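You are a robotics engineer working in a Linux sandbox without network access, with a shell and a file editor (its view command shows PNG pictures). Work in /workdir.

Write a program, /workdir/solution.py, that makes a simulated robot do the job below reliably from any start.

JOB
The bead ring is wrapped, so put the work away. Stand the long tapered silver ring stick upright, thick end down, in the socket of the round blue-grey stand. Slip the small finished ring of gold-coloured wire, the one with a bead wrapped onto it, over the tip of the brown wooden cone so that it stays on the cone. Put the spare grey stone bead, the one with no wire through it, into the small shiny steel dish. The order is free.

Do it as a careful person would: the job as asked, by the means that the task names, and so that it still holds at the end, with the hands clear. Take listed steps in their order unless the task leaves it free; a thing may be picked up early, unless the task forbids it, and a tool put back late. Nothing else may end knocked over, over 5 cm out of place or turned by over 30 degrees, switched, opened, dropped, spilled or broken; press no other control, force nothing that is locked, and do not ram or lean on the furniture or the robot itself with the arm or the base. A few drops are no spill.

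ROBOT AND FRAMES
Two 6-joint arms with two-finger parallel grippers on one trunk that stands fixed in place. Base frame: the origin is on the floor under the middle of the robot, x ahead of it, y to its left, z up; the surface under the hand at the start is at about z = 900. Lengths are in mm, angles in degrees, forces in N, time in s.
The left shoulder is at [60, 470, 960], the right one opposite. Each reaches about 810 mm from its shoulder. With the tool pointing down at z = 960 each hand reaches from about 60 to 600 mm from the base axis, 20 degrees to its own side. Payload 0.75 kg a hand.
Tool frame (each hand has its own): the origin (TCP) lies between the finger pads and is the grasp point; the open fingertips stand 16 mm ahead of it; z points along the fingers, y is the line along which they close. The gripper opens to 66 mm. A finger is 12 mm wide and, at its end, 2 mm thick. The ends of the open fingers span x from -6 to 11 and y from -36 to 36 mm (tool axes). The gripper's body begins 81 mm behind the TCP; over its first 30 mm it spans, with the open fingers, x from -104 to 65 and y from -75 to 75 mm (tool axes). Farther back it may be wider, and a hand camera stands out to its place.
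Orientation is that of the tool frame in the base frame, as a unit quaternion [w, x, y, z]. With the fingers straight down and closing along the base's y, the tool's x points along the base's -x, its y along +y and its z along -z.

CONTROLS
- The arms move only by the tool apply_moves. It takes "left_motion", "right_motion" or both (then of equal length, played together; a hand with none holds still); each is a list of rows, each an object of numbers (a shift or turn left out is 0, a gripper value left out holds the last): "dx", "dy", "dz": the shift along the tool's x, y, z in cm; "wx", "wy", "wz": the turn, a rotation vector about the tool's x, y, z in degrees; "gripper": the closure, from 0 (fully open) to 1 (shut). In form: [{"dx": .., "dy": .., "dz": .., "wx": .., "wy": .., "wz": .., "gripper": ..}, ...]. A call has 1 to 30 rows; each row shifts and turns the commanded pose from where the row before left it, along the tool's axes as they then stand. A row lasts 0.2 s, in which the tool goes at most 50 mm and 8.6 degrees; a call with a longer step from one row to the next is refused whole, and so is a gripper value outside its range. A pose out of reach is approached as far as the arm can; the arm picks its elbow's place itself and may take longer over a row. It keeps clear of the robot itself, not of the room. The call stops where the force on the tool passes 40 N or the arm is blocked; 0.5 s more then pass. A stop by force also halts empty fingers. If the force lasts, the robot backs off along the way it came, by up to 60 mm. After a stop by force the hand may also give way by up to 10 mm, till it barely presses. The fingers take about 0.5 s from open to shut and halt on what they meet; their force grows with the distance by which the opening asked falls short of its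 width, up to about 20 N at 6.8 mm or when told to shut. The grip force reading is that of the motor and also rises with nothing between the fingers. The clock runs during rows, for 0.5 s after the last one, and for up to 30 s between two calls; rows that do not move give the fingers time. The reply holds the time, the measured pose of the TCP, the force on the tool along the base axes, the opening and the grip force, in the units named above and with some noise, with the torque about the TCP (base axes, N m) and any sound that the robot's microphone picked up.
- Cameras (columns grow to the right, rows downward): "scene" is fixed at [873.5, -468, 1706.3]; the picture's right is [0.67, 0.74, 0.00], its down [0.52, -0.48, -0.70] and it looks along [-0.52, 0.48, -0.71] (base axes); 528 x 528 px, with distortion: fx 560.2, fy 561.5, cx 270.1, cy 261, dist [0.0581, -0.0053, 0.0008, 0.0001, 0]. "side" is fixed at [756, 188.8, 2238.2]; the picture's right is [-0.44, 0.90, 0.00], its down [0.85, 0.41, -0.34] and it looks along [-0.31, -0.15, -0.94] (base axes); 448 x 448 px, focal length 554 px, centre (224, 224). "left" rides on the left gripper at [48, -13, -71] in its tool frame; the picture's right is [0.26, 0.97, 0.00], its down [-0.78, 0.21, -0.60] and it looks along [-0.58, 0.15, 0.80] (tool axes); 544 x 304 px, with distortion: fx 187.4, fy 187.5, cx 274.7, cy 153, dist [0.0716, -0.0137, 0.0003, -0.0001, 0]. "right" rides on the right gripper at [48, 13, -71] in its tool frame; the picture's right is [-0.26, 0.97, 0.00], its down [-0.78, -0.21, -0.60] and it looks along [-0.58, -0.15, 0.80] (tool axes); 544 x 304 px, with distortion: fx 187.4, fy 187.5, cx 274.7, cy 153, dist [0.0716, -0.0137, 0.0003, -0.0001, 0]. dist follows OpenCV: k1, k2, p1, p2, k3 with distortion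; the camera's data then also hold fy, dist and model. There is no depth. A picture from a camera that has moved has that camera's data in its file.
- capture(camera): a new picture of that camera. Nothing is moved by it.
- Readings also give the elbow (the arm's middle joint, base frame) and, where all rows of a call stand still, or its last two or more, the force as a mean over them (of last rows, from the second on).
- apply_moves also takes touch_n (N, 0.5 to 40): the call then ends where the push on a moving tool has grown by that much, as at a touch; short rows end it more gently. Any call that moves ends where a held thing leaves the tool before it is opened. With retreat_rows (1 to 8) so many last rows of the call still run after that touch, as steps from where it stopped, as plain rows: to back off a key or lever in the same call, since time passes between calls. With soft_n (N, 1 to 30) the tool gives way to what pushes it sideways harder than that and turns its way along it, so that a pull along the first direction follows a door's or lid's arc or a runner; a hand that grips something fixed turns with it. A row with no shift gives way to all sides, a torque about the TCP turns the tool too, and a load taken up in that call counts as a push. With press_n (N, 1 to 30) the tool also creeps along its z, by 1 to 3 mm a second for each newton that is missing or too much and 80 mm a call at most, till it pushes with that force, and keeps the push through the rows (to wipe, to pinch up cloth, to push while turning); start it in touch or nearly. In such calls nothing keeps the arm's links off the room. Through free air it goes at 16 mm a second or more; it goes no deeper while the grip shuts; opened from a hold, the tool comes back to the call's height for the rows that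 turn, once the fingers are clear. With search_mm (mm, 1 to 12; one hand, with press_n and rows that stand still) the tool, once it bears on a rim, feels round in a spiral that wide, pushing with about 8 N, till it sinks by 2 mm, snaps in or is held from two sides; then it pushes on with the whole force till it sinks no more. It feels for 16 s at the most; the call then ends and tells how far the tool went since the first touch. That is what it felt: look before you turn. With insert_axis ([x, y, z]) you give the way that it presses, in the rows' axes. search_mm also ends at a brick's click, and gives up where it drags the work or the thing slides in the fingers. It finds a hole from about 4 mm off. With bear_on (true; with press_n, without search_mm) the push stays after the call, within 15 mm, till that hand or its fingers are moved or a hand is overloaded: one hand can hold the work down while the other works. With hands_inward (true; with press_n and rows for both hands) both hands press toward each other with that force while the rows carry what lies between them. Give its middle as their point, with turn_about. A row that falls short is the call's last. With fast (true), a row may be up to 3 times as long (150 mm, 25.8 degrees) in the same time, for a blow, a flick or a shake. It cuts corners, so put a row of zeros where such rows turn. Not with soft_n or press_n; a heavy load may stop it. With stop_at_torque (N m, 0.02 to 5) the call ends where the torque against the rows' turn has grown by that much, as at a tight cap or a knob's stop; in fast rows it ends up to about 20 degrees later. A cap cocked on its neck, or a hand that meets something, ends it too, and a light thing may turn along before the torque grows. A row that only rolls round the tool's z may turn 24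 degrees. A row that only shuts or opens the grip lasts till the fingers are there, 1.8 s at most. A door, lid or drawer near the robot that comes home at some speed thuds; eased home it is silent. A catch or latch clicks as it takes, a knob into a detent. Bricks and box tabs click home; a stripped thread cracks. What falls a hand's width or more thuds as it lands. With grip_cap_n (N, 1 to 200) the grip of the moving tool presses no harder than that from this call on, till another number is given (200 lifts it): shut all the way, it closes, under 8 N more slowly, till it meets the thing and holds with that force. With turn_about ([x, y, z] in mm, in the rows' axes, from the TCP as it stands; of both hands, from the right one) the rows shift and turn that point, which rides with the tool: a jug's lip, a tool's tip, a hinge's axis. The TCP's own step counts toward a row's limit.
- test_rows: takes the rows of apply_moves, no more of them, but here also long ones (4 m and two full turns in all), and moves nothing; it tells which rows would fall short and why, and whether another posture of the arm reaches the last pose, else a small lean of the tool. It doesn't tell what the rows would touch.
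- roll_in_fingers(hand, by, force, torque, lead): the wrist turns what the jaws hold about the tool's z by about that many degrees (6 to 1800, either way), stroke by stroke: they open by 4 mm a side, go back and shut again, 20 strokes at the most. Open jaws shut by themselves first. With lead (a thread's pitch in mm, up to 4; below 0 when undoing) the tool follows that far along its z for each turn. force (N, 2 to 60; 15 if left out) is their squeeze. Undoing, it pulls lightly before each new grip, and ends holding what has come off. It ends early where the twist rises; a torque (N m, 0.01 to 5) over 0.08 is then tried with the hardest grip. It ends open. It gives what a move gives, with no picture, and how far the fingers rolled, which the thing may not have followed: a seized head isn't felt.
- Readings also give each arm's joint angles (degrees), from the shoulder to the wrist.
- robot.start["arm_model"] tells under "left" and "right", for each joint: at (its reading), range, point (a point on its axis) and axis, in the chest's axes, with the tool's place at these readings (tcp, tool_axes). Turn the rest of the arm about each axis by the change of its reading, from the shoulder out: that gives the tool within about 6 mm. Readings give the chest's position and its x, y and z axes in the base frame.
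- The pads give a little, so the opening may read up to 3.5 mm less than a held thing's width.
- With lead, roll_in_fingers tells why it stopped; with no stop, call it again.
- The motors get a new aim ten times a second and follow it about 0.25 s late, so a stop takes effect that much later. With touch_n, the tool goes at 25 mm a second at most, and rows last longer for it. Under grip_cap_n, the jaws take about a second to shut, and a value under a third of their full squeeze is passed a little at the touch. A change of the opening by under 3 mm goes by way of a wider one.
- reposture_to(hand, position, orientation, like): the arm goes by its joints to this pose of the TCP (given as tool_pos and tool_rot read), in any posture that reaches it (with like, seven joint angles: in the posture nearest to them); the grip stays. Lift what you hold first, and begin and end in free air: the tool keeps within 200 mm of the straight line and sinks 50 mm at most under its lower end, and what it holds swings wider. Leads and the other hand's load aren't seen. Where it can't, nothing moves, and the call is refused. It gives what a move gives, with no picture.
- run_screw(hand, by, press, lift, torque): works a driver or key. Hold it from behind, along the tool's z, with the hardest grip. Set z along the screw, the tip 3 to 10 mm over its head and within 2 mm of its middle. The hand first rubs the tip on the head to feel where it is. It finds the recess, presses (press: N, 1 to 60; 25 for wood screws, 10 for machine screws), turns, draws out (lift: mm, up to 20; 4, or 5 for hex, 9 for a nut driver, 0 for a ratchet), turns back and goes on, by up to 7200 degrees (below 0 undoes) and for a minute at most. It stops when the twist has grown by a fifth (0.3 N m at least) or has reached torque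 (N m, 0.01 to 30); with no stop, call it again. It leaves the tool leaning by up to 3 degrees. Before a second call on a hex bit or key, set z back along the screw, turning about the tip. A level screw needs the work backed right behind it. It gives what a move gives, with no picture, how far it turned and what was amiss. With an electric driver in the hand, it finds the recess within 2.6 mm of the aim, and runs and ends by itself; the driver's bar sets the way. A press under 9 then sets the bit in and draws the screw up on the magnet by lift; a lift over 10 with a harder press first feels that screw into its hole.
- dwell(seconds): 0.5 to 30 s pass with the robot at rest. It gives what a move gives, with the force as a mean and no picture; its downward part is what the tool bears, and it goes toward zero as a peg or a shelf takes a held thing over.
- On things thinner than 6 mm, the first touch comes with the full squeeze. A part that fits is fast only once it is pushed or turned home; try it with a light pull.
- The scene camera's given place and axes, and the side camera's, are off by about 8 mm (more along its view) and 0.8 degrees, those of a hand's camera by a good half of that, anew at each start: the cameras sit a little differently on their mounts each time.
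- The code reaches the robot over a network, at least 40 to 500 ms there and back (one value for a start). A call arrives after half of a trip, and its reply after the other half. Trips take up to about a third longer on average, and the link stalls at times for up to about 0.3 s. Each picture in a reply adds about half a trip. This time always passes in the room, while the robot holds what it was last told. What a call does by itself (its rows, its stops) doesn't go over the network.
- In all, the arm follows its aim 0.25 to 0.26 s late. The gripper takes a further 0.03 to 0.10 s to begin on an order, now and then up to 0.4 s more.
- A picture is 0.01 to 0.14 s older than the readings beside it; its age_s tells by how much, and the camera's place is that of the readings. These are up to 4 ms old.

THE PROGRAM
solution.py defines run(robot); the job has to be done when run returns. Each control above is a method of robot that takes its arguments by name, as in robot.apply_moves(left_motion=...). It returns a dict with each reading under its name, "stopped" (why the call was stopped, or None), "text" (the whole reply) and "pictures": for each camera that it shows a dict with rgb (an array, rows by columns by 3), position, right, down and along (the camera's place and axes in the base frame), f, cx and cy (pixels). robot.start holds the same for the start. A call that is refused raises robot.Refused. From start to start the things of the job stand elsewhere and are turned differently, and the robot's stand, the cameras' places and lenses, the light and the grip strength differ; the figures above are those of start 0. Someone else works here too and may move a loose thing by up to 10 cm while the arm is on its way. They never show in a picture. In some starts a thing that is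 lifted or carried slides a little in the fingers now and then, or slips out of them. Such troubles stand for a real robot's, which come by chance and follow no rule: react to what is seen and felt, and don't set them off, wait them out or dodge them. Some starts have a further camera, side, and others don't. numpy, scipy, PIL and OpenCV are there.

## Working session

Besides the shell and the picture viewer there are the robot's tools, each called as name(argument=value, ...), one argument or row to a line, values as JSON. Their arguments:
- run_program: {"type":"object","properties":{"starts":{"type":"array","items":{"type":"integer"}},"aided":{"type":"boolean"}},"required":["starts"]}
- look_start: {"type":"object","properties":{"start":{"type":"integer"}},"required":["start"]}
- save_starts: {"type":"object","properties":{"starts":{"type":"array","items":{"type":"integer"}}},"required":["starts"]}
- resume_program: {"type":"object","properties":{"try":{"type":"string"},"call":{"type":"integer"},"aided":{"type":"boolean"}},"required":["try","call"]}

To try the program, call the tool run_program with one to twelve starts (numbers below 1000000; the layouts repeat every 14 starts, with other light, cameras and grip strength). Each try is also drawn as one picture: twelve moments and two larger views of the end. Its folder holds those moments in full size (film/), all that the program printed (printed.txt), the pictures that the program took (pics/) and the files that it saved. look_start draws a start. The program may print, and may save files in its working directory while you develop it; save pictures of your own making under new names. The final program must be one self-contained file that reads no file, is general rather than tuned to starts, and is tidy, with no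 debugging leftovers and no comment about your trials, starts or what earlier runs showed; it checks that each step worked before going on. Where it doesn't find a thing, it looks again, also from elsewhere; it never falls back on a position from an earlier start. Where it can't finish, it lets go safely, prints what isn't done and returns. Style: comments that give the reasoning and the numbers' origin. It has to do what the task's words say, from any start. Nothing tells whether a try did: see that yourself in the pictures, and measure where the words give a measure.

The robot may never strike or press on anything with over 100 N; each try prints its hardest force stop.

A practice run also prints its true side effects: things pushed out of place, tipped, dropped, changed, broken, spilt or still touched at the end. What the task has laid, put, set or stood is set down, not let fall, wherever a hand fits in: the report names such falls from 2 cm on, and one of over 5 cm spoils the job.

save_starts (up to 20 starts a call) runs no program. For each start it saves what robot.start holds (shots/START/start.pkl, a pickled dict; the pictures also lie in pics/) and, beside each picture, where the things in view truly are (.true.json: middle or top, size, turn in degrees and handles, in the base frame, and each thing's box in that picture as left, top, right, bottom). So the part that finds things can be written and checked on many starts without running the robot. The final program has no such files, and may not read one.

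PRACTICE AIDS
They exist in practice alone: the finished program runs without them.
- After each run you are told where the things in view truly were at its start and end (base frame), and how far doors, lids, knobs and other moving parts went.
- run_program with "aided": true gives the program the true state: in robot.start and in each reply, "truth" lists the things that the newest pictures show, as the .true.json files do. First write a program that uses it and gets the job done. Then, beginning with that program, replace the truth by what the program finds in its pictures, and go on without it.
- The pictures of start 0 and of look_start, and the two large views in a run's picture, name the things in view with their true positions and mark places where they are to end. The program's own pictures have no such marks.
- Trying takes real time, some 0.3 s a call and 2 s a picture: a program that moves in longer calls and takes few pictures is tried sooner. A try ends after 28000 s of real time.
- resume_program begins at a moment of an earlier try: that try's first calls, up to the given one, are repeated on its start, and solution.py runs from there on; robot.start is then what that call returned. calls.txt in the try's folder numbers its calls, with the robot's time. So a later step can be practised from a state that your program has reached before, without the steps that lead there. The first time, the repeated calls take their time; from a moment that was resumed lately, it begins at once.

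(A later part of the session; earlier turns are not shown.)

```bash
cd /workdir && ls && wc -l src/* && cat build.sh && cat src/a_head.py src/b_picture.py src/c_shapes.py
```

```text
__pycache__
an1.py
an2.py
an3.py
an4.py
an5.py
an6.py
build.sh
crop.py
dev
fit3.pkl
lib.py
mont.py
pics
rp.py
runs
shots
solution.py
src
start0
t1.py
t2.py
t3.py
t4.py
t5.py
t6.py
t7.py
t8.py
   54 src/a_head.py
   65 src/b_picture.py
  157 src/c_shapes.py
   88 src/d_find.py
   78 src/e_belief.py
  184 src/f_arm.py
  228 src/g_bench.py
  235 src/h_jobs.py
 1089 total
#!/bin/bash
# build.sh dev|final
cd /workdir
cat src/[a-z]_*.py > solution.py
[ "$1" = final ] || cat dev/wrap.py >> solution.py
python3 -m py_compile solution.py && wc -l solution.py
import cv2
import numpy as np
from scipy.spatial.transform import Rotation

TABLE = 900.0


def unit(v):
    return v / np.linalg.norm(v, axis=-1, keepdims=True)


def pose(place=(0, 0, 0), turn=(0, 0, 0)):
    """4 x 4 pose from a place and a rotation vector (degrees)."""
    T = np.eye(4)
    T[:3, :3] = cv2.Rodrigues(np.radians(np.array(turn, float)))[0]
    T[:3, 3] = place
    return T


def frame(v):
    """4 x 4 pose(s) from x, y, z and the turns about x, then y, then z."""
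    v = np.asarray(v, float)
    T = np.zeros(v.shape[:-1] + (4, 4))
    T[..., :3, :3] = Rotation.from_euler('xyz', v[..., 3:], degrees=True).as_matrix()
    T[..., :3, 3] = v[..., :3]
    T[..., 3, 3] = 1
    return T


def numbers(T):
    """The inverse of frame()."""
    return np.r_[T[:3, 3], Rotation.from_matrix(T[:3, :3]).as_euler('xyz', degrees=True)]


def turn_of(T):
    return Rotation.from_matrix(T[:3, :3]).as_rotvec(degrees=True)


def carry(T, X):
    """Points X (n x 3) carried by the pose(s) T."""
    return np.asarray(X, float) @ T[..., :3, :3].swapaxes(-1, -2) + T[..., None, :3, 3]


def heading(yaw):
    return np.array([np.cos(np.radians(yaw)), np.sin(np.radians(yaw)), 0])


def wrap(angle):
    return (angle + 180) % 360 - 180


inv = np.linalg.inv
norm = np.linalg.norm


class Picture:
    """A picture with its lens. Its pose is the given one until something better is known."""

    def __init__(self, data):
        axes = np.array([data['right'], data['down'], data['along']]).T
        self.pose = pose(data['position'], Rotation.from_matrix(axes).as_rotvec(degrees=True))
        self.f = np.array([data['f'], data.get('fy', data['f'])])
        self.centre = np.array([data['cx'], data['cy']]) - 0.5  # pixel 0 spans 0 to 1
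        self.dist = np.array(data.get('dist', np.zeros(5)), float)
        rgb = np.asarray(data['rgb'], np.float32) + 4  # keeps ratios calm in black parts
        self.size = np.array(rgb.shape[1::-1])
        # All colours are taken relative to the wood, which cancels exposure and colour cast.
        # The wood is the median of the yellower half of what lies on the bench.
        grid = np.mgrid[:self.size[0]:4, :self.size[1]:4].reshape(2, -1).T
        seen = rgb[grid[:, 1], grid[:, 0]][on_bench(self.on_plane(grid, TABLE))]
        seen = seen if len(seen) > 50 else rgb.reshape(-1, 3)
        yellow = seen[:, 1] - seen[:, 2]
        self.wood = np.median(seen[yellow >= np.percentile(yellow, 50)], axis=0)
        self.rgb = cv2.GaussianBlur(rgb / self.wood, (0, 0), 0.6)

    def bend(self, x, y):
        k1, k2, p1, p2, k3 = self.dist
        r2 = np.minimum(x * x + y * y, 3.5)  # the polynomial folds back beyond the corners
        k = r2 * (k1 + r2 * (k2 + r2 * k3))
        return x * k + 2 * p1 * x * y + p2 * (r2 + 2 * x * x), y * k + p1 * (r2 + 2 * y * y) + 2 * p2 * x * y

    def pixels(self, Y):
        """Pixels of points given in the camera's own axes."""
        depth = np.maximum(Y[..., 2], 1e-3)
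        x, y = Y[..., 0] / depth, Y[..., 1] / depth
        dx, dy = self.bend(x, y)
        return np.stack([x + dx, y + dy], -1) * self.f + self.centre

    def project(self, X):
        return self.pixels(carry(inv(self.pose), np.atleast_2d(X)))

    def on_plane(self, uv, z):
        """Where the pixels' rays meet the level plane at height z; far off if they don't."""
        x0, y0 = x, y = np.moveaxis((np.asarray(uv, float) - self.centre) / self.f, -1, 0)
        for _ in range(6):
            dx, dy = self.bend(x, y)
            x, y = x0 - dx, y0 - dy
        ray = np.stack([x, y, np.ones_like(x)], -1) @ self.pose[:3, :3].T
        return self.pose[:3, 3] + ray * ((z - self.pose[2, 3]) / np.minimum(ray[..., 2:], -1e-3))

    def shows(self, uv, margin=2):
        return ((uv >= margin) & (uv <= self.size - 1 - margin)).all(-1)

    def sample(self, uv):
        at = np.clip(uv, -9, 9999).astype(np.float32).reshape(-1, uv.shape[-2], 2)
        out = cv2.remap(self.rgb, at, None, cv2.INTER_LINEAR, borderMode=cv2.BORDER_REPLICATE)
        return out.reshape(uv.shape[:-1] + (3,))


def on_bench(X):
    """The part of the bench that the arms reach (810 mm from shoulders at x = 60)."""
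    return (X[..., 0] > 190) & (X[..., 0] < 830) & (np.abs(X[..., 1]) < 640)


def tones(rgb):
    """Lightness, blueness and redness of colours relative to the wood (1, 0, 0 for wood)."""
    r, g, b = np.moveaxis(rgb, -1, 0)
    return (r + g) / 2, (b - g) / (b + g), (r - g) / (r + g)


# ---------------------------------------------------------------- what the things look like
# A shape, seen from a given eye point, is a list of curves (points, tangents, cue). Tangents
# run so that tangent x line of sight points out of the thing. A cue rates the colours inside,
# on and outside the curve; 1 is a clear match. All sizes are measured from close pictures.

STAND = np.array([(45, 0), (45, 10.1), (22, 15), (20.8, 17), (20.8, 58.6), (18.5, 60)])  # radius, height
CONE = np.array([(27, 0), (27, 6.1), (13.5, 8), (3.5, 76.2), (1.5, 77.6)])
STICK = np.array([(12.5, 0), (12.5, 70), (11.8, 74), (5.5, 290)])  # from the thick end
BALL = np.array([(np.cos(a), np.sin(a)) for a in np.radians(np.arange(-75, 76, 30))])
GROOVE = 72.0       # the dark groove behind the stick's handle
LOOP = 13.5         # from the ring's bead to the middle of its loop
ALONG_X = np.array([[0, 0, 1.0], [1, 0, 0], [0, 1, 0]])  # lays a z axis along x


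def light(c):
    return (c[..., 0] + c[..., 1]) / 2


def is_wood(c):
    lightness, blue, red = tones(c)
    return (lightness > 0.42) & (blue < 0.15) & (red < 0.08)


def dark_edge(inner, on, outer):
    return (light(outer) - light(inner)) / 0.2


def grey_edge(inner, on, outer):
    return (inner - outer) @ np.float32([0, -1, 1]) / 0.1


def any_edge(inner, on, outer):
    return norm(outer - inner, axis=-1) / 0.15


def wire_line(inner, on, outer):
    return norm(on - (inner + outer) / 2, axis=-1) / 0.1


def dark_line(inner, on, outer):
    return (np.minimum(light(inner), light(outer)) - light(on)) / 0.1


def rate(pic, cue, uv, normal, step):
    """How well the picture matches the cue at the pixels; 0 where that can't be told."""
    step += cue in (wire_line, dark_line)  # a line has to fit between the two samples
    seen = pic.shows(uv)
    if cue not in (any_edge, dark_line):   # the others need bare wood around them
        seen &= is_wood(pic.sample(uv + (step + 1.5) * normal))
    return cue(*(pic.sample(uv + k * step * normal) for k in (-1, 0, 1))) * seen


def facing(X, tangent, outward, eye):
    side = np.sign((np.cross(tangent, X - eye) * outward).sum(-1, keepdims=True))
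    return X, tangent * np.where(side == 0, 1, side)


def circle(radius, z, count, eye):
    a = np.linspace(0, 2 * np.pi, count, endpoint=False)
    out = np.c_[np.cos(a), np.sin(a), 0 * a]
    return facing(out * radius + [0, 0, z], np.cross([0, 0, 1], out), out, eye)


def flank(profile, i, angle, step, eye):
    """The straight line at that angle on the i-th section of a turned solid."""
    out = np.array([np.cos(angle), np.sin(angle), 0])
    a, b = (out * r + [0, 0, z] for r, z in profile[i:i + 2])
    count = max(1, int((b - a)[2] / step))
    share = (np.arange(count)[:, None] + 0.5) / count
    return facing(a + share * (b - a), np.tile(unit(b - a), (count, 1)), out, eye)


def joined(curves):
    return [np.concatenate(part) for part in zip(*curves)]


def silhouette(profile, eye, step, axes=np.eye(3)):
    """The outline of a solid turned about z, then mapped by axes."""
    eye = inv(axes) @ eye
    curves = [circle(r, z, max(12, int(6.3 * r / step)), eye) for r, z in profile]
    slopes = np.diff(profile[:, 0]) / np.diff(profile[:, 1])
    at_eye = profile[:-1, 0] + slopes * (eye[2] - profile[:-1, 1])  # each section's radius there
    for i, c in enumerate(at_eye / max(norm(eye[:2]), 1e-6)):
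        if abs(c) < 1:
            curves += [flank(profile, i, np.arctan2(eye[1], eye[0]) + s * np.arccos(c), step, eye)
                       for s in (1, -1)]
    X, tangent = joined(curves)
    # A point is on the outline if the ray that passes just outside it misses every section.
    d = X + 0.02 * step * unit(np.cross(tangent, X - eye)) - eye
    hit = np.zeros(len(X), bool)
    for i, (slope, r) in enumerate(zip(slopes, at_eye)):
        a = d[:, 0] ** 2 + d[:, 1] ** 2 - (slope * d[:, 2]) ** 2
        b = d[:, :2] @ eye[:2] - r * slope * d[:, 2]
        near, far = np.sort((profile[i:i + 2, 1:] - eye[2]) / (d[:, 2] + 1e-9), axis=0)
        for t in (near, far, np.clip(-b / (a + 1e-12), near, far)):
            hit |= (t > 0) & (a * t * t + 2 * b * t + eye[:2] @ eye[:2] < r * r)
    return X[~hit] @ axes.T, unit(tangent[~hit] @ axes.T)


def stand_shape(eye):
    return [(*silhouette(STAND, eye, 3.5), dark_edge)]


def cone_shape(eye):
    return [(*silhouette(CONE, eye, 3.5), dark_edge)]


def dish_shape(eye):
    """The outer wall mirrors the wood and the inside the room, so only the rim stands out."""
    return [(*circle(42, 29, 72, eye), grey_edge)]


def bead_shape(eye):
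    return [(*silhouette(BALL, eye, 0.15, np.diag([7.6, 5.6, 3.1])), dark_edge)]


def ring_shape(eye):
    """The origin is in the ring's bead, which stands on edge; the loop lies towards -x."""
    loop = np.array([-LOOP, 0, 0])
    X, tangent = circle(9.9, 0, 40, eye - loop)
    free = X[:, 0] < 7
    B, along = silhouette(BALL, eye, 0.2, np.diag([3.1, 7.6, 5.6]))
    outer = np.cross(along, unit(B - eye))[:, 0] > -0.3
    return [(X[free] + loop, tangent[free], wire_line), (B[outer], along[outer], dark_edge)]


def groove_curve(eye):
    X, tangent = circle(11.5, GROOVE, 32, eye)
    front = unit(X[:, :2]) @ unit(eye[:2]) > 0.5
    return X[front] @ ALONG_X.T, tangent[front] @ ALONG_X.T, dark_line


def lying_stick_shape(eye):
    """The stick runs along x. Its sides mirror the wood, so what shows is the grey band
    between the two lines where it mirrors the horizon, half way from the eye's direction."""
    eye = ALONG_X.T @ eye
    angle = np.arctan2(eye[1], eye[0])
    lines = [flank(STICK, i, (angle + horizon) / 2, step, eye)
             for i, step in ((0, 5), (2, 9)) for horizon in (0, np.pi)]
    across = np.cross(unit(eye * [1, 1, 0]), [0, 0, 1])
    lines = [facing(X, t, across * s, eye)
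             for (X, t), s in zip(lines, (1, -1, 1, -1))]
    X, tangent = joined(lines)
    return [(X @ ALONG_X.T, tangent @ ALONG_X.T, grey_edge), groove_curve(eye)]


def raised_stick_shape(eye):
    return [(*silhouette(STICK, eye, 3.5, ALONG_X), any_edge), groove_curve(ALONG_X.T @ eye)]


def fingers_shape(gap):
    """The three edges of each fingertip that a hand's own camera sees, in the tool frame."""
    edges = np.array([((-10, 2.3, -8.4), (-2.1, 0.25, 14.6)), ((-0.4, 0.15, 16.4), (6.6, 0.2, 16.5)),
                      ((8.9, 1.8, 14.7), (12.4, 7.0, 0.7))]) + (0, gap / 2, 0)
    return [(*joined((np.linspace(a, b, 10) * (1, s, 1), np.tile(unit(b - a) * (s, 1, s), (10, 1)))
                     for s in (1, -1) for a, b in edges), dark_edge)]
```

```bash
cd /workdir && cat src/d_find.py src/e_belief.py
```

```text
# ---------------------------------------------------------------- finding things in a picture

def traced(pic, T, X, tangent):
    """Pixels and outward normals of a curve whose thing has the pose(s) T in the camera."""
    uv = pic.pixels(carry(T, X))
    way = pic.pixels(carry(T, X + 0.1 * tangent)) - uv
    return uv, unit(way[..., ::-1] * [1, -1] + 1e-12)


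def search(pic, shape, base, start, spread):
    """The pose within about spread of start (both as for frame(), and relative to base, a pose
    in the camera) that matches the picture best, and its score, from 0 to 1."""
    best, rng = np.array(start, float), np.random.default_rng(0)
    for scale, count, step in ((1, 2500, 2.0), (0.35, 500, 1.5), (0.12, 400, 1.2), (0.04, 200, 1.0)):
        tries = best + rng.uniform(-1, 1, (count, 6)) * spread * scale
        tries[0] = best
        score, weight, T = np.zeros(count), 0, base @ frame(tries)
        for X, tangent, cue in shape(inv(T[0])[:3, 3]):
            shown = np.flatnonzero(pic.shows(pic.pixels(carry(T[0], X))))
            weight += np.sqrt(max(len(shown), len(X) / 2))  # up to half may lie outside the picture
            if len(shown):
                some = shown[::1 + len(shown) // 50]
                match = rate(pic, cue, *traced(pic, T, X[some], tangent[some]), step)
                score += np.tanh(match).mean(-1) * np.sqrt(len(shown))
        best = tries[score.argmax()]
    return best, score.max() / weight


def matches(pic, shape, T, reach):
    """The shape's points whose cue is met within reach pixels, the pixels there, and the normals."""
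    offsets, found = np.arange(-reach, reach + 0.01, 0.125), []
    for X, tangent, cue in shape(inv(T)[:3, 3]):
        if len(X):
            uv, normal = traced(pic, T, X, tangent)
            match = rate(pic, cue, uv[:, None] + normal[:, None] * offsets[:, None], normal[:, None], 1.0)
            best = (match * np.exp(-(offsets / reach) ** 2 / 8)).argmax(1)  # of two alike, the nearer
            met = (match[np.arange(len(uv)), best] > 0.4) & (best > 0) & (best < len(offsets) - 1)
            found.append((X[met], (uv + normal * offsets[best, None])[met], normal[met]))
    return joined(found)


CELL = 2.0  # mm per cell of the bench's map
MAP = np.moveaxis(np.mgrid[190:830:CELL, -640:640:CELL], 0, -1)


def patch(inner, outer):
    """A mean over a disc or annulus of the map (radii in mm)."""
    n = int(outer / CELL)
    r = CELL * np.hypot(*np.mgrid[-n:n + 1, -n:n + 1])
    k = ((r >= inner) & (r <= outer)).astype(np.float32)
    return k / k.sum()


def spots(pic, name):
    """Likely places (x, y, yaw) of a thing. The picture is laid on a level map at the thing's
    height, where the thing has its true size, and is filtered for a patch of that size."""
    z = TABLE + {'stand': 10, 'cone': 6, 'dish': 29, 'stick': 14}.get(name, 4)
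    uv = pic.project(np.concatenate([MAP, np.full(MAP.shape[:2] + (1,), z)], -1))
    shown = pic.shows(uv).astype(np.float32)
    lightness, blue, red = tones(pic.sample(uv))
    grey = np.clip(blue / 0.2, 0, 1) * shown
    yaw = np.zeros_like(grey)
    if name in ('bead', 'ring'):  # a dark speck with nothing dark anywhere around it
        soft = cv2.GaussianBlur(lightness, (0, 0), 1)
        score = (1 - soft / cv2.erode(soft, (patch(15, 17) > 0).astype(np.uint8))) * shown / 0.3
    elif name == 'stick':
        score = np.zeros_like(grey)
        offset = np.moveaxis(np.mgrid[-75:76, -75:76], 0, -1) * CELL
        for angle in range(0, 180, 4):
            along, side = np.abs(np.moveaxis(offset @ pose(turn=(0, 0, angle))[:2, :2], -1, 0))
            band, beside = (along < 145) & (side < 7), (along < 145) & (np.abs(side - 24) < 7)
            response = cv2.filter2D(grey, -1, np.float32(band / band.sum() - 1.5 * beside / beside.sum()))
            yaw[response > score] = angle
            score = np.maximum(score, response)
        score /= 0.5
    else:
        radius = 27 if name == 'cone' else 43
        like = np.clip(red / 0.1, 0, 1) * shown if name == 'cone' else grey
        score = cv2.filter2D(like, -1, patch(0, radius)) - cv2.filter2D(like, -1, patch(radius + 3, radius + 15))
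        score /= 0.7
    peaks = (score > 0.35) & (score == cv2.dilate(score, np.ones((21, 21))))
    found = np.c_[MAP[peaks], yaw[peaks]][np.argsort(-score[peaks])][:6]
    if name == 'stick':  # either end may be the thick one
        found = np.array([(*(place[:2] - 145 * heading(place[2] + turn)[:2]), place[2] + turn)
                          for place in found[:2] for turn in (0, 180)])
    return found



# ---------------------------------------------------------------- what is known, and how well

class Belief:
    """A Kalman filter over named blocks of six numbers: the things' poses, the cameras' mounts
    and the errors of the joints' readings. Every picture of a known thing calibrates the arm."""

    def __init__(self):
        self.slots, self.used = {}, set()
        self.x, self.P = np.zeros(0), np.zeros((0, 0))

    def __contains__(self, name):
        return name in self.slots

    def __getitem__(self, name):
        self.used.add(name)
        return self.x[self.slots[name]].copy()

    def blur(self, name, sigma, keep=1.0):
        i = self.slots[name]
        self.x[i] *= keep
        self.P[i] *= keep
        self.P[:, i] *= keep
        self.P[i, i] += np.square(sigma)

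    def reset(self, name, sigma, value=0):
        if name not in self:
            self.slots[name] = len(self.x) + np.arange(6)
            self.x, self.P = np.pad(self.x, (0, 6)), np.pad(self.P, (0, 6))
        self.blur(name, sigma, keep=0)
        self.x[self.slots[name]] = value

    def slope(self, f):
        """The value of f, which reads this belief, and its derivatives by all the numbers."""
        self.used = set()
        y = f()
        H = np.zeros((len(y), len(self.x)))
        for i in np.concatenate([self.slots[name] for name in self.used]):
            self.x[i] += 0.001
            H[:, i] = (f() - y) / 0.001
            self.x[i] -= 0.001
        return y, H

    def spread(self, seen):
        """Three standard deviations of the pose that seen() gives, in its own axes."""
        back = inv(seen())
        H = self.slope(lambda: numbers(back @ seen()))[1]
        return 3 * np.sqrt(np.abs(np.diag(H @ self.P @ H.T)))

    def fit(self, pic, shape, seen, T):
        """Makes seen(), the believed pose of a shape in the camera, agree with the picture,
        where it was found at T. Changes nothing and is False if that is beyond belief."""
        prior, P = self.x.copy(), self.P
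        for reach in (3, 2.5, 2, 1.5):
            X, uv, normal = matches(pic, shape, T, reach)
            if len(X) < 8:
                break
            miss, H = self.slope(lambda: ((pic.pixels(carry(seen(), X)) - uv) * normal).sum(-1))
            miss += H @ (prior - self.x)
            # Neighbouring points err alike, so an outline counts as 12 points of 0.35 px, and
            # blur and shadow may swell all of it by some 0.6 px.
            weight = full = np.full(len(X), 12 / max(len(X), 12) / 0.35 ** 2)
            for _ in range(4):
                swell = weight / (weight.sum() + 0.6 ** -2)
                A = H.T * weight - np.outer(H.T @ weight, swell)
                gain = inv(np.eye(len(P)) + A @ H @ P)
                pull = -gain @ A @ miss
                left = miss + H @ P @ pull
                weight = full / (1 + ((left - swell @ left) / 0.7) ** 2)  # stray edges count less
            self.x = prior + P @ pull
            T = seen()
        # The squared Mahalanobis distance of at most six freedoms passes 28 once in 10000 times.
        if len(X) < 8 or pull @ P @ pull > 28:
            self.x = prior
            return False
        self.P = (P @ gain + gain.T @ P) / 2
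        return True
```

```bash
cd /workdir && cat src/f_arm.py
```

```text
# ---------------------------------------------------------------- the arms

class Trouble(Exception):
    """A step did not work."""


JOINTS = [0, 1, 3, 4, 5, 6]  # the third of the seven readings stands for no joint
# How far each joint trails its command because of friction, measured by stepping to and fro.
FRICTION = np.array([0.1, 0.9, 0.42, 0.2, 0.4, 0.45])
TIP = np.array([3.0, 0, 16.5])  # the middle of the fingertips' end edges, in the tool frame


def aim(yaw, tilt=0):
    """The tool points down, then leans towards the heading yaw; its camera is on the low side."""
    return pose(turn=(0, 0, yaw)) @ pose(turn=(0, 180 - tilt, 0))


def raised(T, height):
    return pose((0, 0, height)) @ T


def eased(count):
    """Shares of a way that start and end gently, so that the soft joints don't overshoot."""
    t = np.arange(1, count + 1) / count
    t = (t + t * t * (3 - 2 * t)) / 2
    return np.r_[t[:-1], (3 + np.r_[0, t][-2]) / 4, 1]


class Arm:
    """All poses that go in or out are true ones: the readings plus their believed errors."""

    def __init__(self, bench, side):
        self.bench, self.belief, self.side = bench, bench.belief, side
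        start = bench.robot.start
        model = start['arm_model'][side]
        at, point = model['at'], np.array(model['point'])
        self.limits = np.array(model['range'])[JOINTS].T
        self.sense = model['axis'][0][2]  # the left arm mirrors the right one
        self.shoulder = point[1] + np.round(start['chest position'])
        upper = point[3] - point[1]
        self.lengths = norm([upper, point[5] - point[3], model['tcp'] - point[5]], axis=1)
        self.crook = np.degrees(np.arctan2(upper @ heading(self.sense * at[0]), upper[2])) - at[1]
        # The task puts the errors at some mm and 2 to 6 degrees, mostly in the wrist.
        self.belief.reset(side + ' mount', (2.6, 2.8, 5.3, 0.4, 0.4, 0.4))
        self.belief.reset(side + ' offsets', (0.6, 0.6, 0.6, 2.5, 2, 4.5))
        self.belief.reset(side + ' play', 0)
        self.q = np.zeros(6)
        self.read(start)
        self.command, self.sag, self.opening = self.reading, np.zeros(6), self.gap
        self.mount = inv(self.reading) @ Picture(start['pictures'][side]).pose

    def read(self, reply):
        q = np.array(reply[self.side + '_joint angles'])[JOINTS]
        # The part of the error that comes from play and load is renewed as the arm moves.
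        keep = np.exp(-0.02 - np.abs(q - self.q).sum() / 40)
        self.belief.blur(self.side + ' play', PLAY * np.sqrt(1 - keep * keep), keep)
        self.q, self.gap = q, reply[self.side + '_finger_gap']
        w, x, y, z = reply[self.side + '_tool_rot']
        self.reading = pose(reply[self.side + '_tool_pos'], Rotation.from_quat((x, y, z, w)).as_rotvec(True))

    def forward(self, q):
        upper, fore, hand = self.lengths
        return (pose(self.shoulder, (0, 0, self.sense * q[0])) @ pose(turn=(0, q[1] + self.crook, 0))
                @ pose((0, 0, upper), (0, q[2] - self.crook, 0)) @ pose((0, 0, fore), (0, 0, self.sense * q[3]))
                @ pose(turn=(0, q[4], 0)) @ pose((0, 0, hand), (0, 0, self.sense * q[5])))

    def error(self):
        return self.belief[self.side + ' offsets'] + self.belief[self.side + ' play']

    def joints(self, T, margin=4):
        """The readings at which the tool is at T, or None if a joint or the stretched elbow
        is less than margin degrees from its end."""
        upper, fore, hand = self.lengths
        wrist = T[:3, 3] - hand * T[:3, 2] - self.shoulder
        c = (wrist @ wrist - upper ** 2 - fore ** 2) / (2 * upper * fore)
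        if abs(c) > np.cos(np.radians(1.5 * margin)):
            return None
        elbow, yaw = np.degrees([np.arccos(c), np.arctan2(wrist[1], wrist[0])])
        lean = np.degrees(np.arctan2(norm(wrist[:2]), wrist[2]) - np.arctan2(fore * np.sqrt(1 - c * c), upper + fore * c))
        W = inv(pose(turn=(0, 0, yaw)) @ pose(turn=(0, lean + elbow, 0))) @ T
        twist = np.degrees(np.arctan(W[1, 2] / (W[0, 2] + 1e-12)))  # of two wrist postures the less twisted
        W = pose(turn=(0, 0, -twist)) @ W
        pitch, roll = np.degrees([np.arctan2(W[0, 2], W[2, 2]), np.arctan2(W[1, 0], W[1, 1])])
        s = self.sense
        q = np.array([s * yaw, lean - self.crook, elbow + self.crook, s * twist, pitch, s * roll]) - self.error()
        return q if (q > self.limits[0] + margin).all() and (q < self.limits[1] - margin).all() else None

    def tool(self):
        return self.forward(self.q + self.error()) @ inv(self.forward(self.q)) @ self.reading

    def camera(self):
        return self.tool() @ self.mount @ frame(self.belief[self.side + ' mount'])

    def azimuth(self, X):
        return np.degrees(np.arctan2(X[1] - self.shoulder[1], X[0] - self.shoulder[0]))

    def distance(self, X):
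        return norm(X[:2] - self.shoulder[:2])

    def send(self, rows, **options):
        for i in range(0, len(rows), 30):
            reply = self.bench.robot.apply_moves(**{self.side + '_motion': rows[i:i + 30]}, **options)
            for arm in self.bench.arms:
                arm.read(reply)
            if reply['stopped'] or 'out of reach' in reply['text']:
                self.command = self.reading  # the next rows count from where it stopped
                raise Trouble(f"the {self.side} arm stopped: {reply['stopped'] or 'out of reach'}")

    def follow(self, path, free=True, **options):
        """Moves the joints along the path. Each command leads by the joint's friction and sag;
        at the end it goes back to the middle, where nothing creeps. The sag is learnt from
        where a move through free air ends."""
        path = np.array([self.q, *path])
        steps = np.diff(path, axis=0)
        way = np.sign(steps) * (np.abs(path[-1] - path[0]) + np.abs(steps) > 0.12)  # readings step by 0.1
        lead = self.sag + 0.85 * FRICTION * way
        rows = []
        for q in (path[0] + lead[0], *(path[1:] + lead), *[path[-1] + lead[-1]] * 2, *[path[-1] + self.sag] * 2):
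            goal = self.forward(q)
            step = inv(self.command) @ goal
            count = int(max(norm(step[:3, 3]) / 49, norm(turn_of(step)) / 8.5)) + 1  # the rows' limits
            for k in range(count):
                shift, turn = (inv(self.command) @ goal)[:3, 3] / (count - k), turn_of(step) / count
                rows.append(dict(zip(('dx', 'dy', 'dz', 'wx', 'wy', 'wz'), np.r_[shift / 10, turn].tolist())))
                self.command = self.command @ pose(shift, turn)
        rows[0]['gripper'] = 1 - self.opening / 66
        self.send(rows, **options)
        if free:
            self.sag = np.clip(self.sag - 0.6 * np.clip(self.q - path[-1], -1, 1), -2.5, 2.5)

    def line(self, T, step=20, **options):
        """Straight to T, step mm a row."""
        now = self.tool()
        shift, turn = T[:3, 3] - now[:3, 3], turn_of(inv(now) @ T)
        shares = eased(int(max(norm(shift) / step, norm(turn) / 6)) + 1)
        path = [self.joints(pose(t * shift) @ now @ pose(turn=t * turn), 1) for t in shares]
        if any(q is None for q in path):
            raise Trouble(f'the {self.side} arm cannot go straight there')
        self.follow(path, **options)

    def settle(self, T, within, point=TIP, tries=3):
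        """Corrects what a move has left, till that point of the tool is within so many mm of its
        aim. Height matters less, and the shoulder's friction makes it the hardest to set."""
        for _ in range(tries):
            if norm((carry(self.tool(), [point]) - carry(T, [point])) * (1, 1, 0.2)) < within:
                return
            self.line(T)

    def travel(self, T, speed=6):
        """To T by the joints, speed degrees a row, in the lowest arc that clears the things."""
        goal = self.joints(T, 1)
        if goal is None:
            raise Trouble(f'the {self.side} arm cannot reach there')

        def arc(lift):
            count = np.abs(goal - self.q).max() / speed, norm((T - self.tool())[:3, 3]) / (5 * speed)
            t = eased(int(max(count) + 2 * lift / speed) + 2)[:, None]
            return self.q + t * (goal - self.q) + np.minimum(1, 2 - 4 * np.abs(t - 0.5)) * [0, -lift, 0, 0, lift, 0]

        def room(path):
            return self.bench.room(self, np.array([self.forward(q + self.error()) for q in path]))

        needed = min(15, room([self.q, goal]) - 1)
        self.follow(max((arc(lift) for lift in (0, 3, 6, 10, 15, 22)), key=lambda path: min(room(path), needed)))

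    def grip(self, opening, force=200):
        self.opening = opening
        self.send([{'gripper': 1 - opening / 66}, {'dx': 0.0}, {'dx': 0.0}], grip_cap_n=force)

    def hull(self):
        """Points on the hand, in the tool frame: fingers and camera as the pictures show them,
        body and wrist as the task gives them."""
        half = max(self.gap, self.opening) / 2
        fingers = [(TIP[0] + sx * (5 + 0.34 * back), sy * (half + 2 + 0.25 * back), TIP[2] - back)
                   for back in range(0, 90, 12) for sx in (-1, 0, 1) for sy in (-1, 1)]
        camera = self.mount[:3, 3] + np.mgrid[-22:23:22, -22:23:22, -23:1:23].reshape(3, -1).T @ self.mount[:3, :3].T
        body = np.mgrid[-104:65:8j, -75:75:7j, -111:-81:2j].reshape(3, -1).T
        wrist = np.mgrid[-40:40:3j, -40:40:3j, -230:-130:4j].reshape(3, -1).T
        return np.vstack([fingers, camera, body, wrist])


PLAY = np.array([0.12, 0.2, 0.2, 0.35, 0.35, 0.45])
```

```bash
cd /workdir && cat src/g_bench.py
```

```text
# ---------------------------------------------------------------- the bench and what is on it

SHAPES = dict(stand=stand_shape, cone=cone_shape, dish=dish_shape,
              bead=bead_shape, ring=ring_shape, stick=lying_stick_shape)
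RESTS = dict(bead=(3, 0), ring=(5.5, -10), stick=(12.5, 1.4))  # height and pitch of a lying thing
POSTS = dict(stand=((45, 12), (22, 60)), cone=((27, 8), (12, 78)), dish=((42, 29),))  # radius, height
SPINE = np.outer(np.linspace(0, 290, 16), [1, 0, 0])  # points along the stick


def matched(pic, name, x, y, yaw=0):
    """The pose and score of a thing that rests on the bench near a likely spot."""
    height, pitch = RESTS.get(name, (0, 0))
    # Part of the stick may be hidden, so its line is found first, and then the groove along it.
    spreads = dict(bead=[(3, 3, 0, 0, 0, 90)], ring=[(4, 4, 0, 0, 0, 180)],
                   stick=[(10, 18, 0, 0, 0, 4), (110, 1.5, 0, 0, 0, 0.5)])
    for spread in spreads.get(name, [(14, 14, 6, 0, 0, 0)]):
        level = pose((x, y, TABLE), (0, 0, yaw))
        v, score = search(pic, SHAPES[name], inv(pic.pose) @ level, (0, 0, height, 0, pitch, 0), spread)
        x, y, _, _, _, yaw = v = numbers(level @ frame(v))
    return v, score


def candidates(pic, name, within=np.inf):
    """Poses, best first, of what looks like the thing no farther than within mm from the camera."""
    found = [matched(pic, name, *spot) for spot in spots(pic, name)
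             if norm(pic.pose[:3, 3] - (*spot[:2], TABLE)) < within]
    found = sorted((f for f in found if f[1] > 0.55), key=lambda f: -f[1])
    # The stand's foot makes a grey circle as large as the dish.
    return [v for v, score in found if name != 'dish' or matched(pic, 'stand', *v[:2])[1] < score - 0.2]


class Bench:
    def __init__(self, robot):
        self.robot, self.belief = robot, Belief()
        self.holder = {}        # thing: the arm that holds it; its pose then counts from the tool
        self.calibrated = set()
        self.arms = [Arm(self, side) for side in ('left', 'right')]

    def place(self, name):
        T = frame(self.belief[name])
        return self.holder[name].tool() @ T if name in self.holder else T

    def where(self, name):
        return self.place(name)[:3, 3]

    def other(self, arm):
        return self.arms[arm is self.arms[0]]

    def nearest(self, *places):
        return min(self.arms, key=lambda arm: max(map(arm.distance, places)))

    # -- seeing

    def loosen(self, name):
        """Forgets how sure a thing's pose was: it has been moved, or has slid in the fingers."""
        if name in self.holder:
            sigma = (4, 1.5, 2, 0, 6, 2) if name == 'stick' else (2, 1, 1.5, 3, 8, 8)
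        else:
            sigma = (30, 30, 0.3, 0, 0, 20 * (name in RESTS))
        self.belief.reset(name, sigma, self.belief[name])

    def lay(self, name, v):
        """Notes that the thing rests on the bench near the pose v."""
        height, pitch = RESTS.get(name, (0, 0))
        self.holder.pop(name, None)
        self.belief.reset(name, 0, (*v[:2], TABLE + height, 0, pitch, v[5]))
        self.loosen(name)

    def hold(self, name, arm):
        v = numbers(inv(arm.tool()) @ self.place(name))
        self.holder[name] = arm
        # The jaws centre it, and turn the stick into line with them.
        self.belief.reset(name, 0, (v[0], 0, *v[2:5], 180 if name == 'stick' else v[5]))
        self.loosen(name)

    def track(self, pic, arm, shape, place, name=None):
        """Looks for a shape where it is expected, and corrects the belief by it."""
        def seen():
            return inv(arm.camera()) @ place()
        v, score = search(pic, shape, seen(), np.zeros(6), np.minimum(self.belief.spread(seen), 25) + 1)
        T = seen() @ frame(v)
        if score < 0.45:
            return False
        if self.belief.fit(pic, shape, seen, T):
            return True
        if name is None:
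            return False
        self.loosen(name)
        return self.belief.fit(pic, shape, seen, T)

    def spot(self, pic, arm, name):
        """Looks for a thing anywhere in a hand's picture where it would be large enough to tell."""
        pic.pose = arm.camera()
        for v in candidates(pic, name, 320 if name in ('bead', 'ring') else 420):
            if name != 'bead' or matched(pic, 'ring', *v[:2])[1] < 0.62:
                self.lay(name, v)
                self.belief.fit(pic, SHAPES[name], lambda: inv(arm.camera()) @ self.place(name), inv(pic.pose) @ frame(v))
                return True
        return False

    def look(self, arm, *names):
        """Takes a picture with that hand's camera, corrects the belief by it, and returns it
        if it shows all the things named."""
        pic = Picture(self.robot.capture(camera=arm.side)['pictures'][arm.side])
        arm.reading = pic.pose @ inv(arm.mount)  # the arm may have crept since its last reply
        if arm not in self.calibrated and self.track(pic, arm, lambda eye: fingers_shape(arm.gap), arm.tool):
            self.calibrated.add(arm)
        missing = set(names)
        for name in dict.fromkeys((*POSTS, *names)):
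            known, held = name in self.belief, name in self.holder
            if known and name not in names:
                middle = carry(inv(arm.camera()), [self.where(name)])
                if norm(middle) > 420 or not pic.shows(pic.pixels(middle))[0]:
                    continue
            shape = raised_stick_shape if held and name == 'stick' else SHAPES[name]
            if (known and self.track(pic, arm, shape, lambda: self.place(name), name)
                    or not held and self.spot(pic, arm, name)):
                missing.discard(name)
        pic.pose = arm.camera()
        return None if missing else pic

    def hints(self, name, near):
        """Places at which to look for a thing, the likelier ones first."""
        def likely(pictures):
            # From afar the ring and the bead are just specks, which a hand has to tell apart.
            kind = 'bead' if name == 'ring' else name
            places = [v[:3] + 60 * (name == 'stick') * heading(v[5])
                      for camera in fixed for v in candidates(Picture(pictures(camera)), kind)]
            return places if near is None else sorted(places, key=lambda X: norm(X - near))

        fixed = [camera for camera in ('scene', 'side') if camera in self.robot.start['pictures']]
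        if name in self.belief:
            near = carry(self.place(name), [(60 * (name == 'stick'), 0, 0)])[0]
            yield near
        else:
            yield from likely(self.robot.start['pictures'].get)
        for arm in self.arms:
            if arm not in self.holder.values():
                self.park(arm)
        yield from likely(lambda camera: self.robot.capture(camera=camera)['pictures'][camera])
        grid = [np.array((x, y, TABLE)) for y in range(-525, 526, 150) for x in (290, 420, 550)]
        yield from grid if near is None else sorted(grid, key=lambda X: norm(X - near))

    def inspect(self, name, arm=None, near=None):
        """Goes and looks at a thing from close by, with the given arm or else the nearer one."""
        tried = []
        for X in self.hints(name, near):
            if any(norm(X[:2] - Y) < 35 for Y in tried):
                continue
            tried.append(X[:2])
            eyes = arm or self.nearest(X)

            def view(tilt, turn):  # 130 mm up, the hand clears all that stands on the bench
                return (pose((*X[:2], TABLE)) @ aim(eyes.azimuth(X) + turn, tilt)
                        @ pose((15, 0, -130 / np.cos(np.radians(tilt)) - tilt / 3)))
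            choice = self.choose(eyes, view, leans(50, (0, 30, -30)), (0,))
            if choice:
                self.park(self.other(eyes))
                if eyes not in self.holder.values():
                    eyes.opening = 66
                eyes.travel(view(*choice))
                if self.look(eyes, name):
                    return
        raise Trouble(f'the {name} is nowhere to be seen')

    # -- keeping clear

    def room(self, arm, T, skip=None):
        """The least distance between the hand, with what it holds, at the poses T and the things;
        without skip, the thing that is being worked on, the bench counts too."""
        X = arm.hull()
        if self.holder.get('stick') is arm:
            X = np.vstack([X, *(carry(frame(self.belief['stick']), SPINE + side) for side in
                                ((0, 12, 0), (0, -12, 0), (0, 0, 12), (0, 0, -12)))])
        X = carry(T, X).reshape(-1, 3)
        posts = [(self.where(name), radius, TABLE + height) for name in POSTS
                 if name in self.belief and name != skip for radius, height in POSTS[name]]
        if 'stick' in self.belief and 'stick' not in (skip, *self.holder):
            posts += [(P, 14, P[2] + 13) for P in carry(self.place('stick'), SPINE)]
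        return min([X[:, 2].min() - TABLE if skip is None else np.inf] +
                   [np.maximum(norm(X[:, :2] - P[:2], axis=1) - radius, X[:, 2] - top).min() for P, radius, top in posts])

    def choose(self, arm, target, choices, heights, skip=None):
        """Of the choices (cost, arguments), the arguments of the cheapest target that the arm
        reaches at all these heights; each mm short of 15 mm of room costs 2. None if none will do."""
        best, lowest = None, np.inf
        for cost, arguments in sorted(choices):
            if cost >= lowest:
                break
            T = np.array([raised(target(*arguments), height) for height in heights])
            if all(arm.joints(one, 11) is not None for one in T):
                room = self.room(arm, T, skip)
                cost += 2 * max(15 - room, 0)
                if room > 0 and cost < lowest:
                    best, lowest = arguments, cost
        return best

    def park(self, arm):
        """Up and ahead of its own shoulder, an arm is out of the other's way and of the cameras' view."""
        T = pose(arm.shoulder + (240, 0, 190)) @ aim(0)
        if norm((arm.tool() - T)[:3, 3]) > 40:
            arm.travel(T, speed=8)

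    def approach(self, arm, name, target, choices, height):
        """Brings the tool to that height over the best target, which depends on where the named
        thing is, till a look from there agrees. Returns that target, still as a function."""
        self.park(self.other(arm))
        for _ in range(6):
            choice = self.choose(arm, target, choices, (0, height), name)
            if choice is None:
                raise Trouble(f'the {arm.side} arm cannot get at the {name}')
            before = target(*choice)
            arm.travel(raised(before, height))
            if not self.look(arm, name):
                self.inspect(name, arm)
                continue
            change = inv(before) @ target(*choice)
            if norm(change[:3, 3]) < 8 and norm(turn_of(change)) < 12:
                return lambda: target(*choice)
        raise Trouble(f'the {name} does not stay in one place')


def leans(most, turns, back=False):
    """Choices (cost, (tilt, turn)): upright and unturned is best."""
    return [(abs(tilt) / 5 + abs(turn) / 30, (tilt, turn))
            for tilt in range(-most if back else 0, most + 1, 5) for turn in turns]
```

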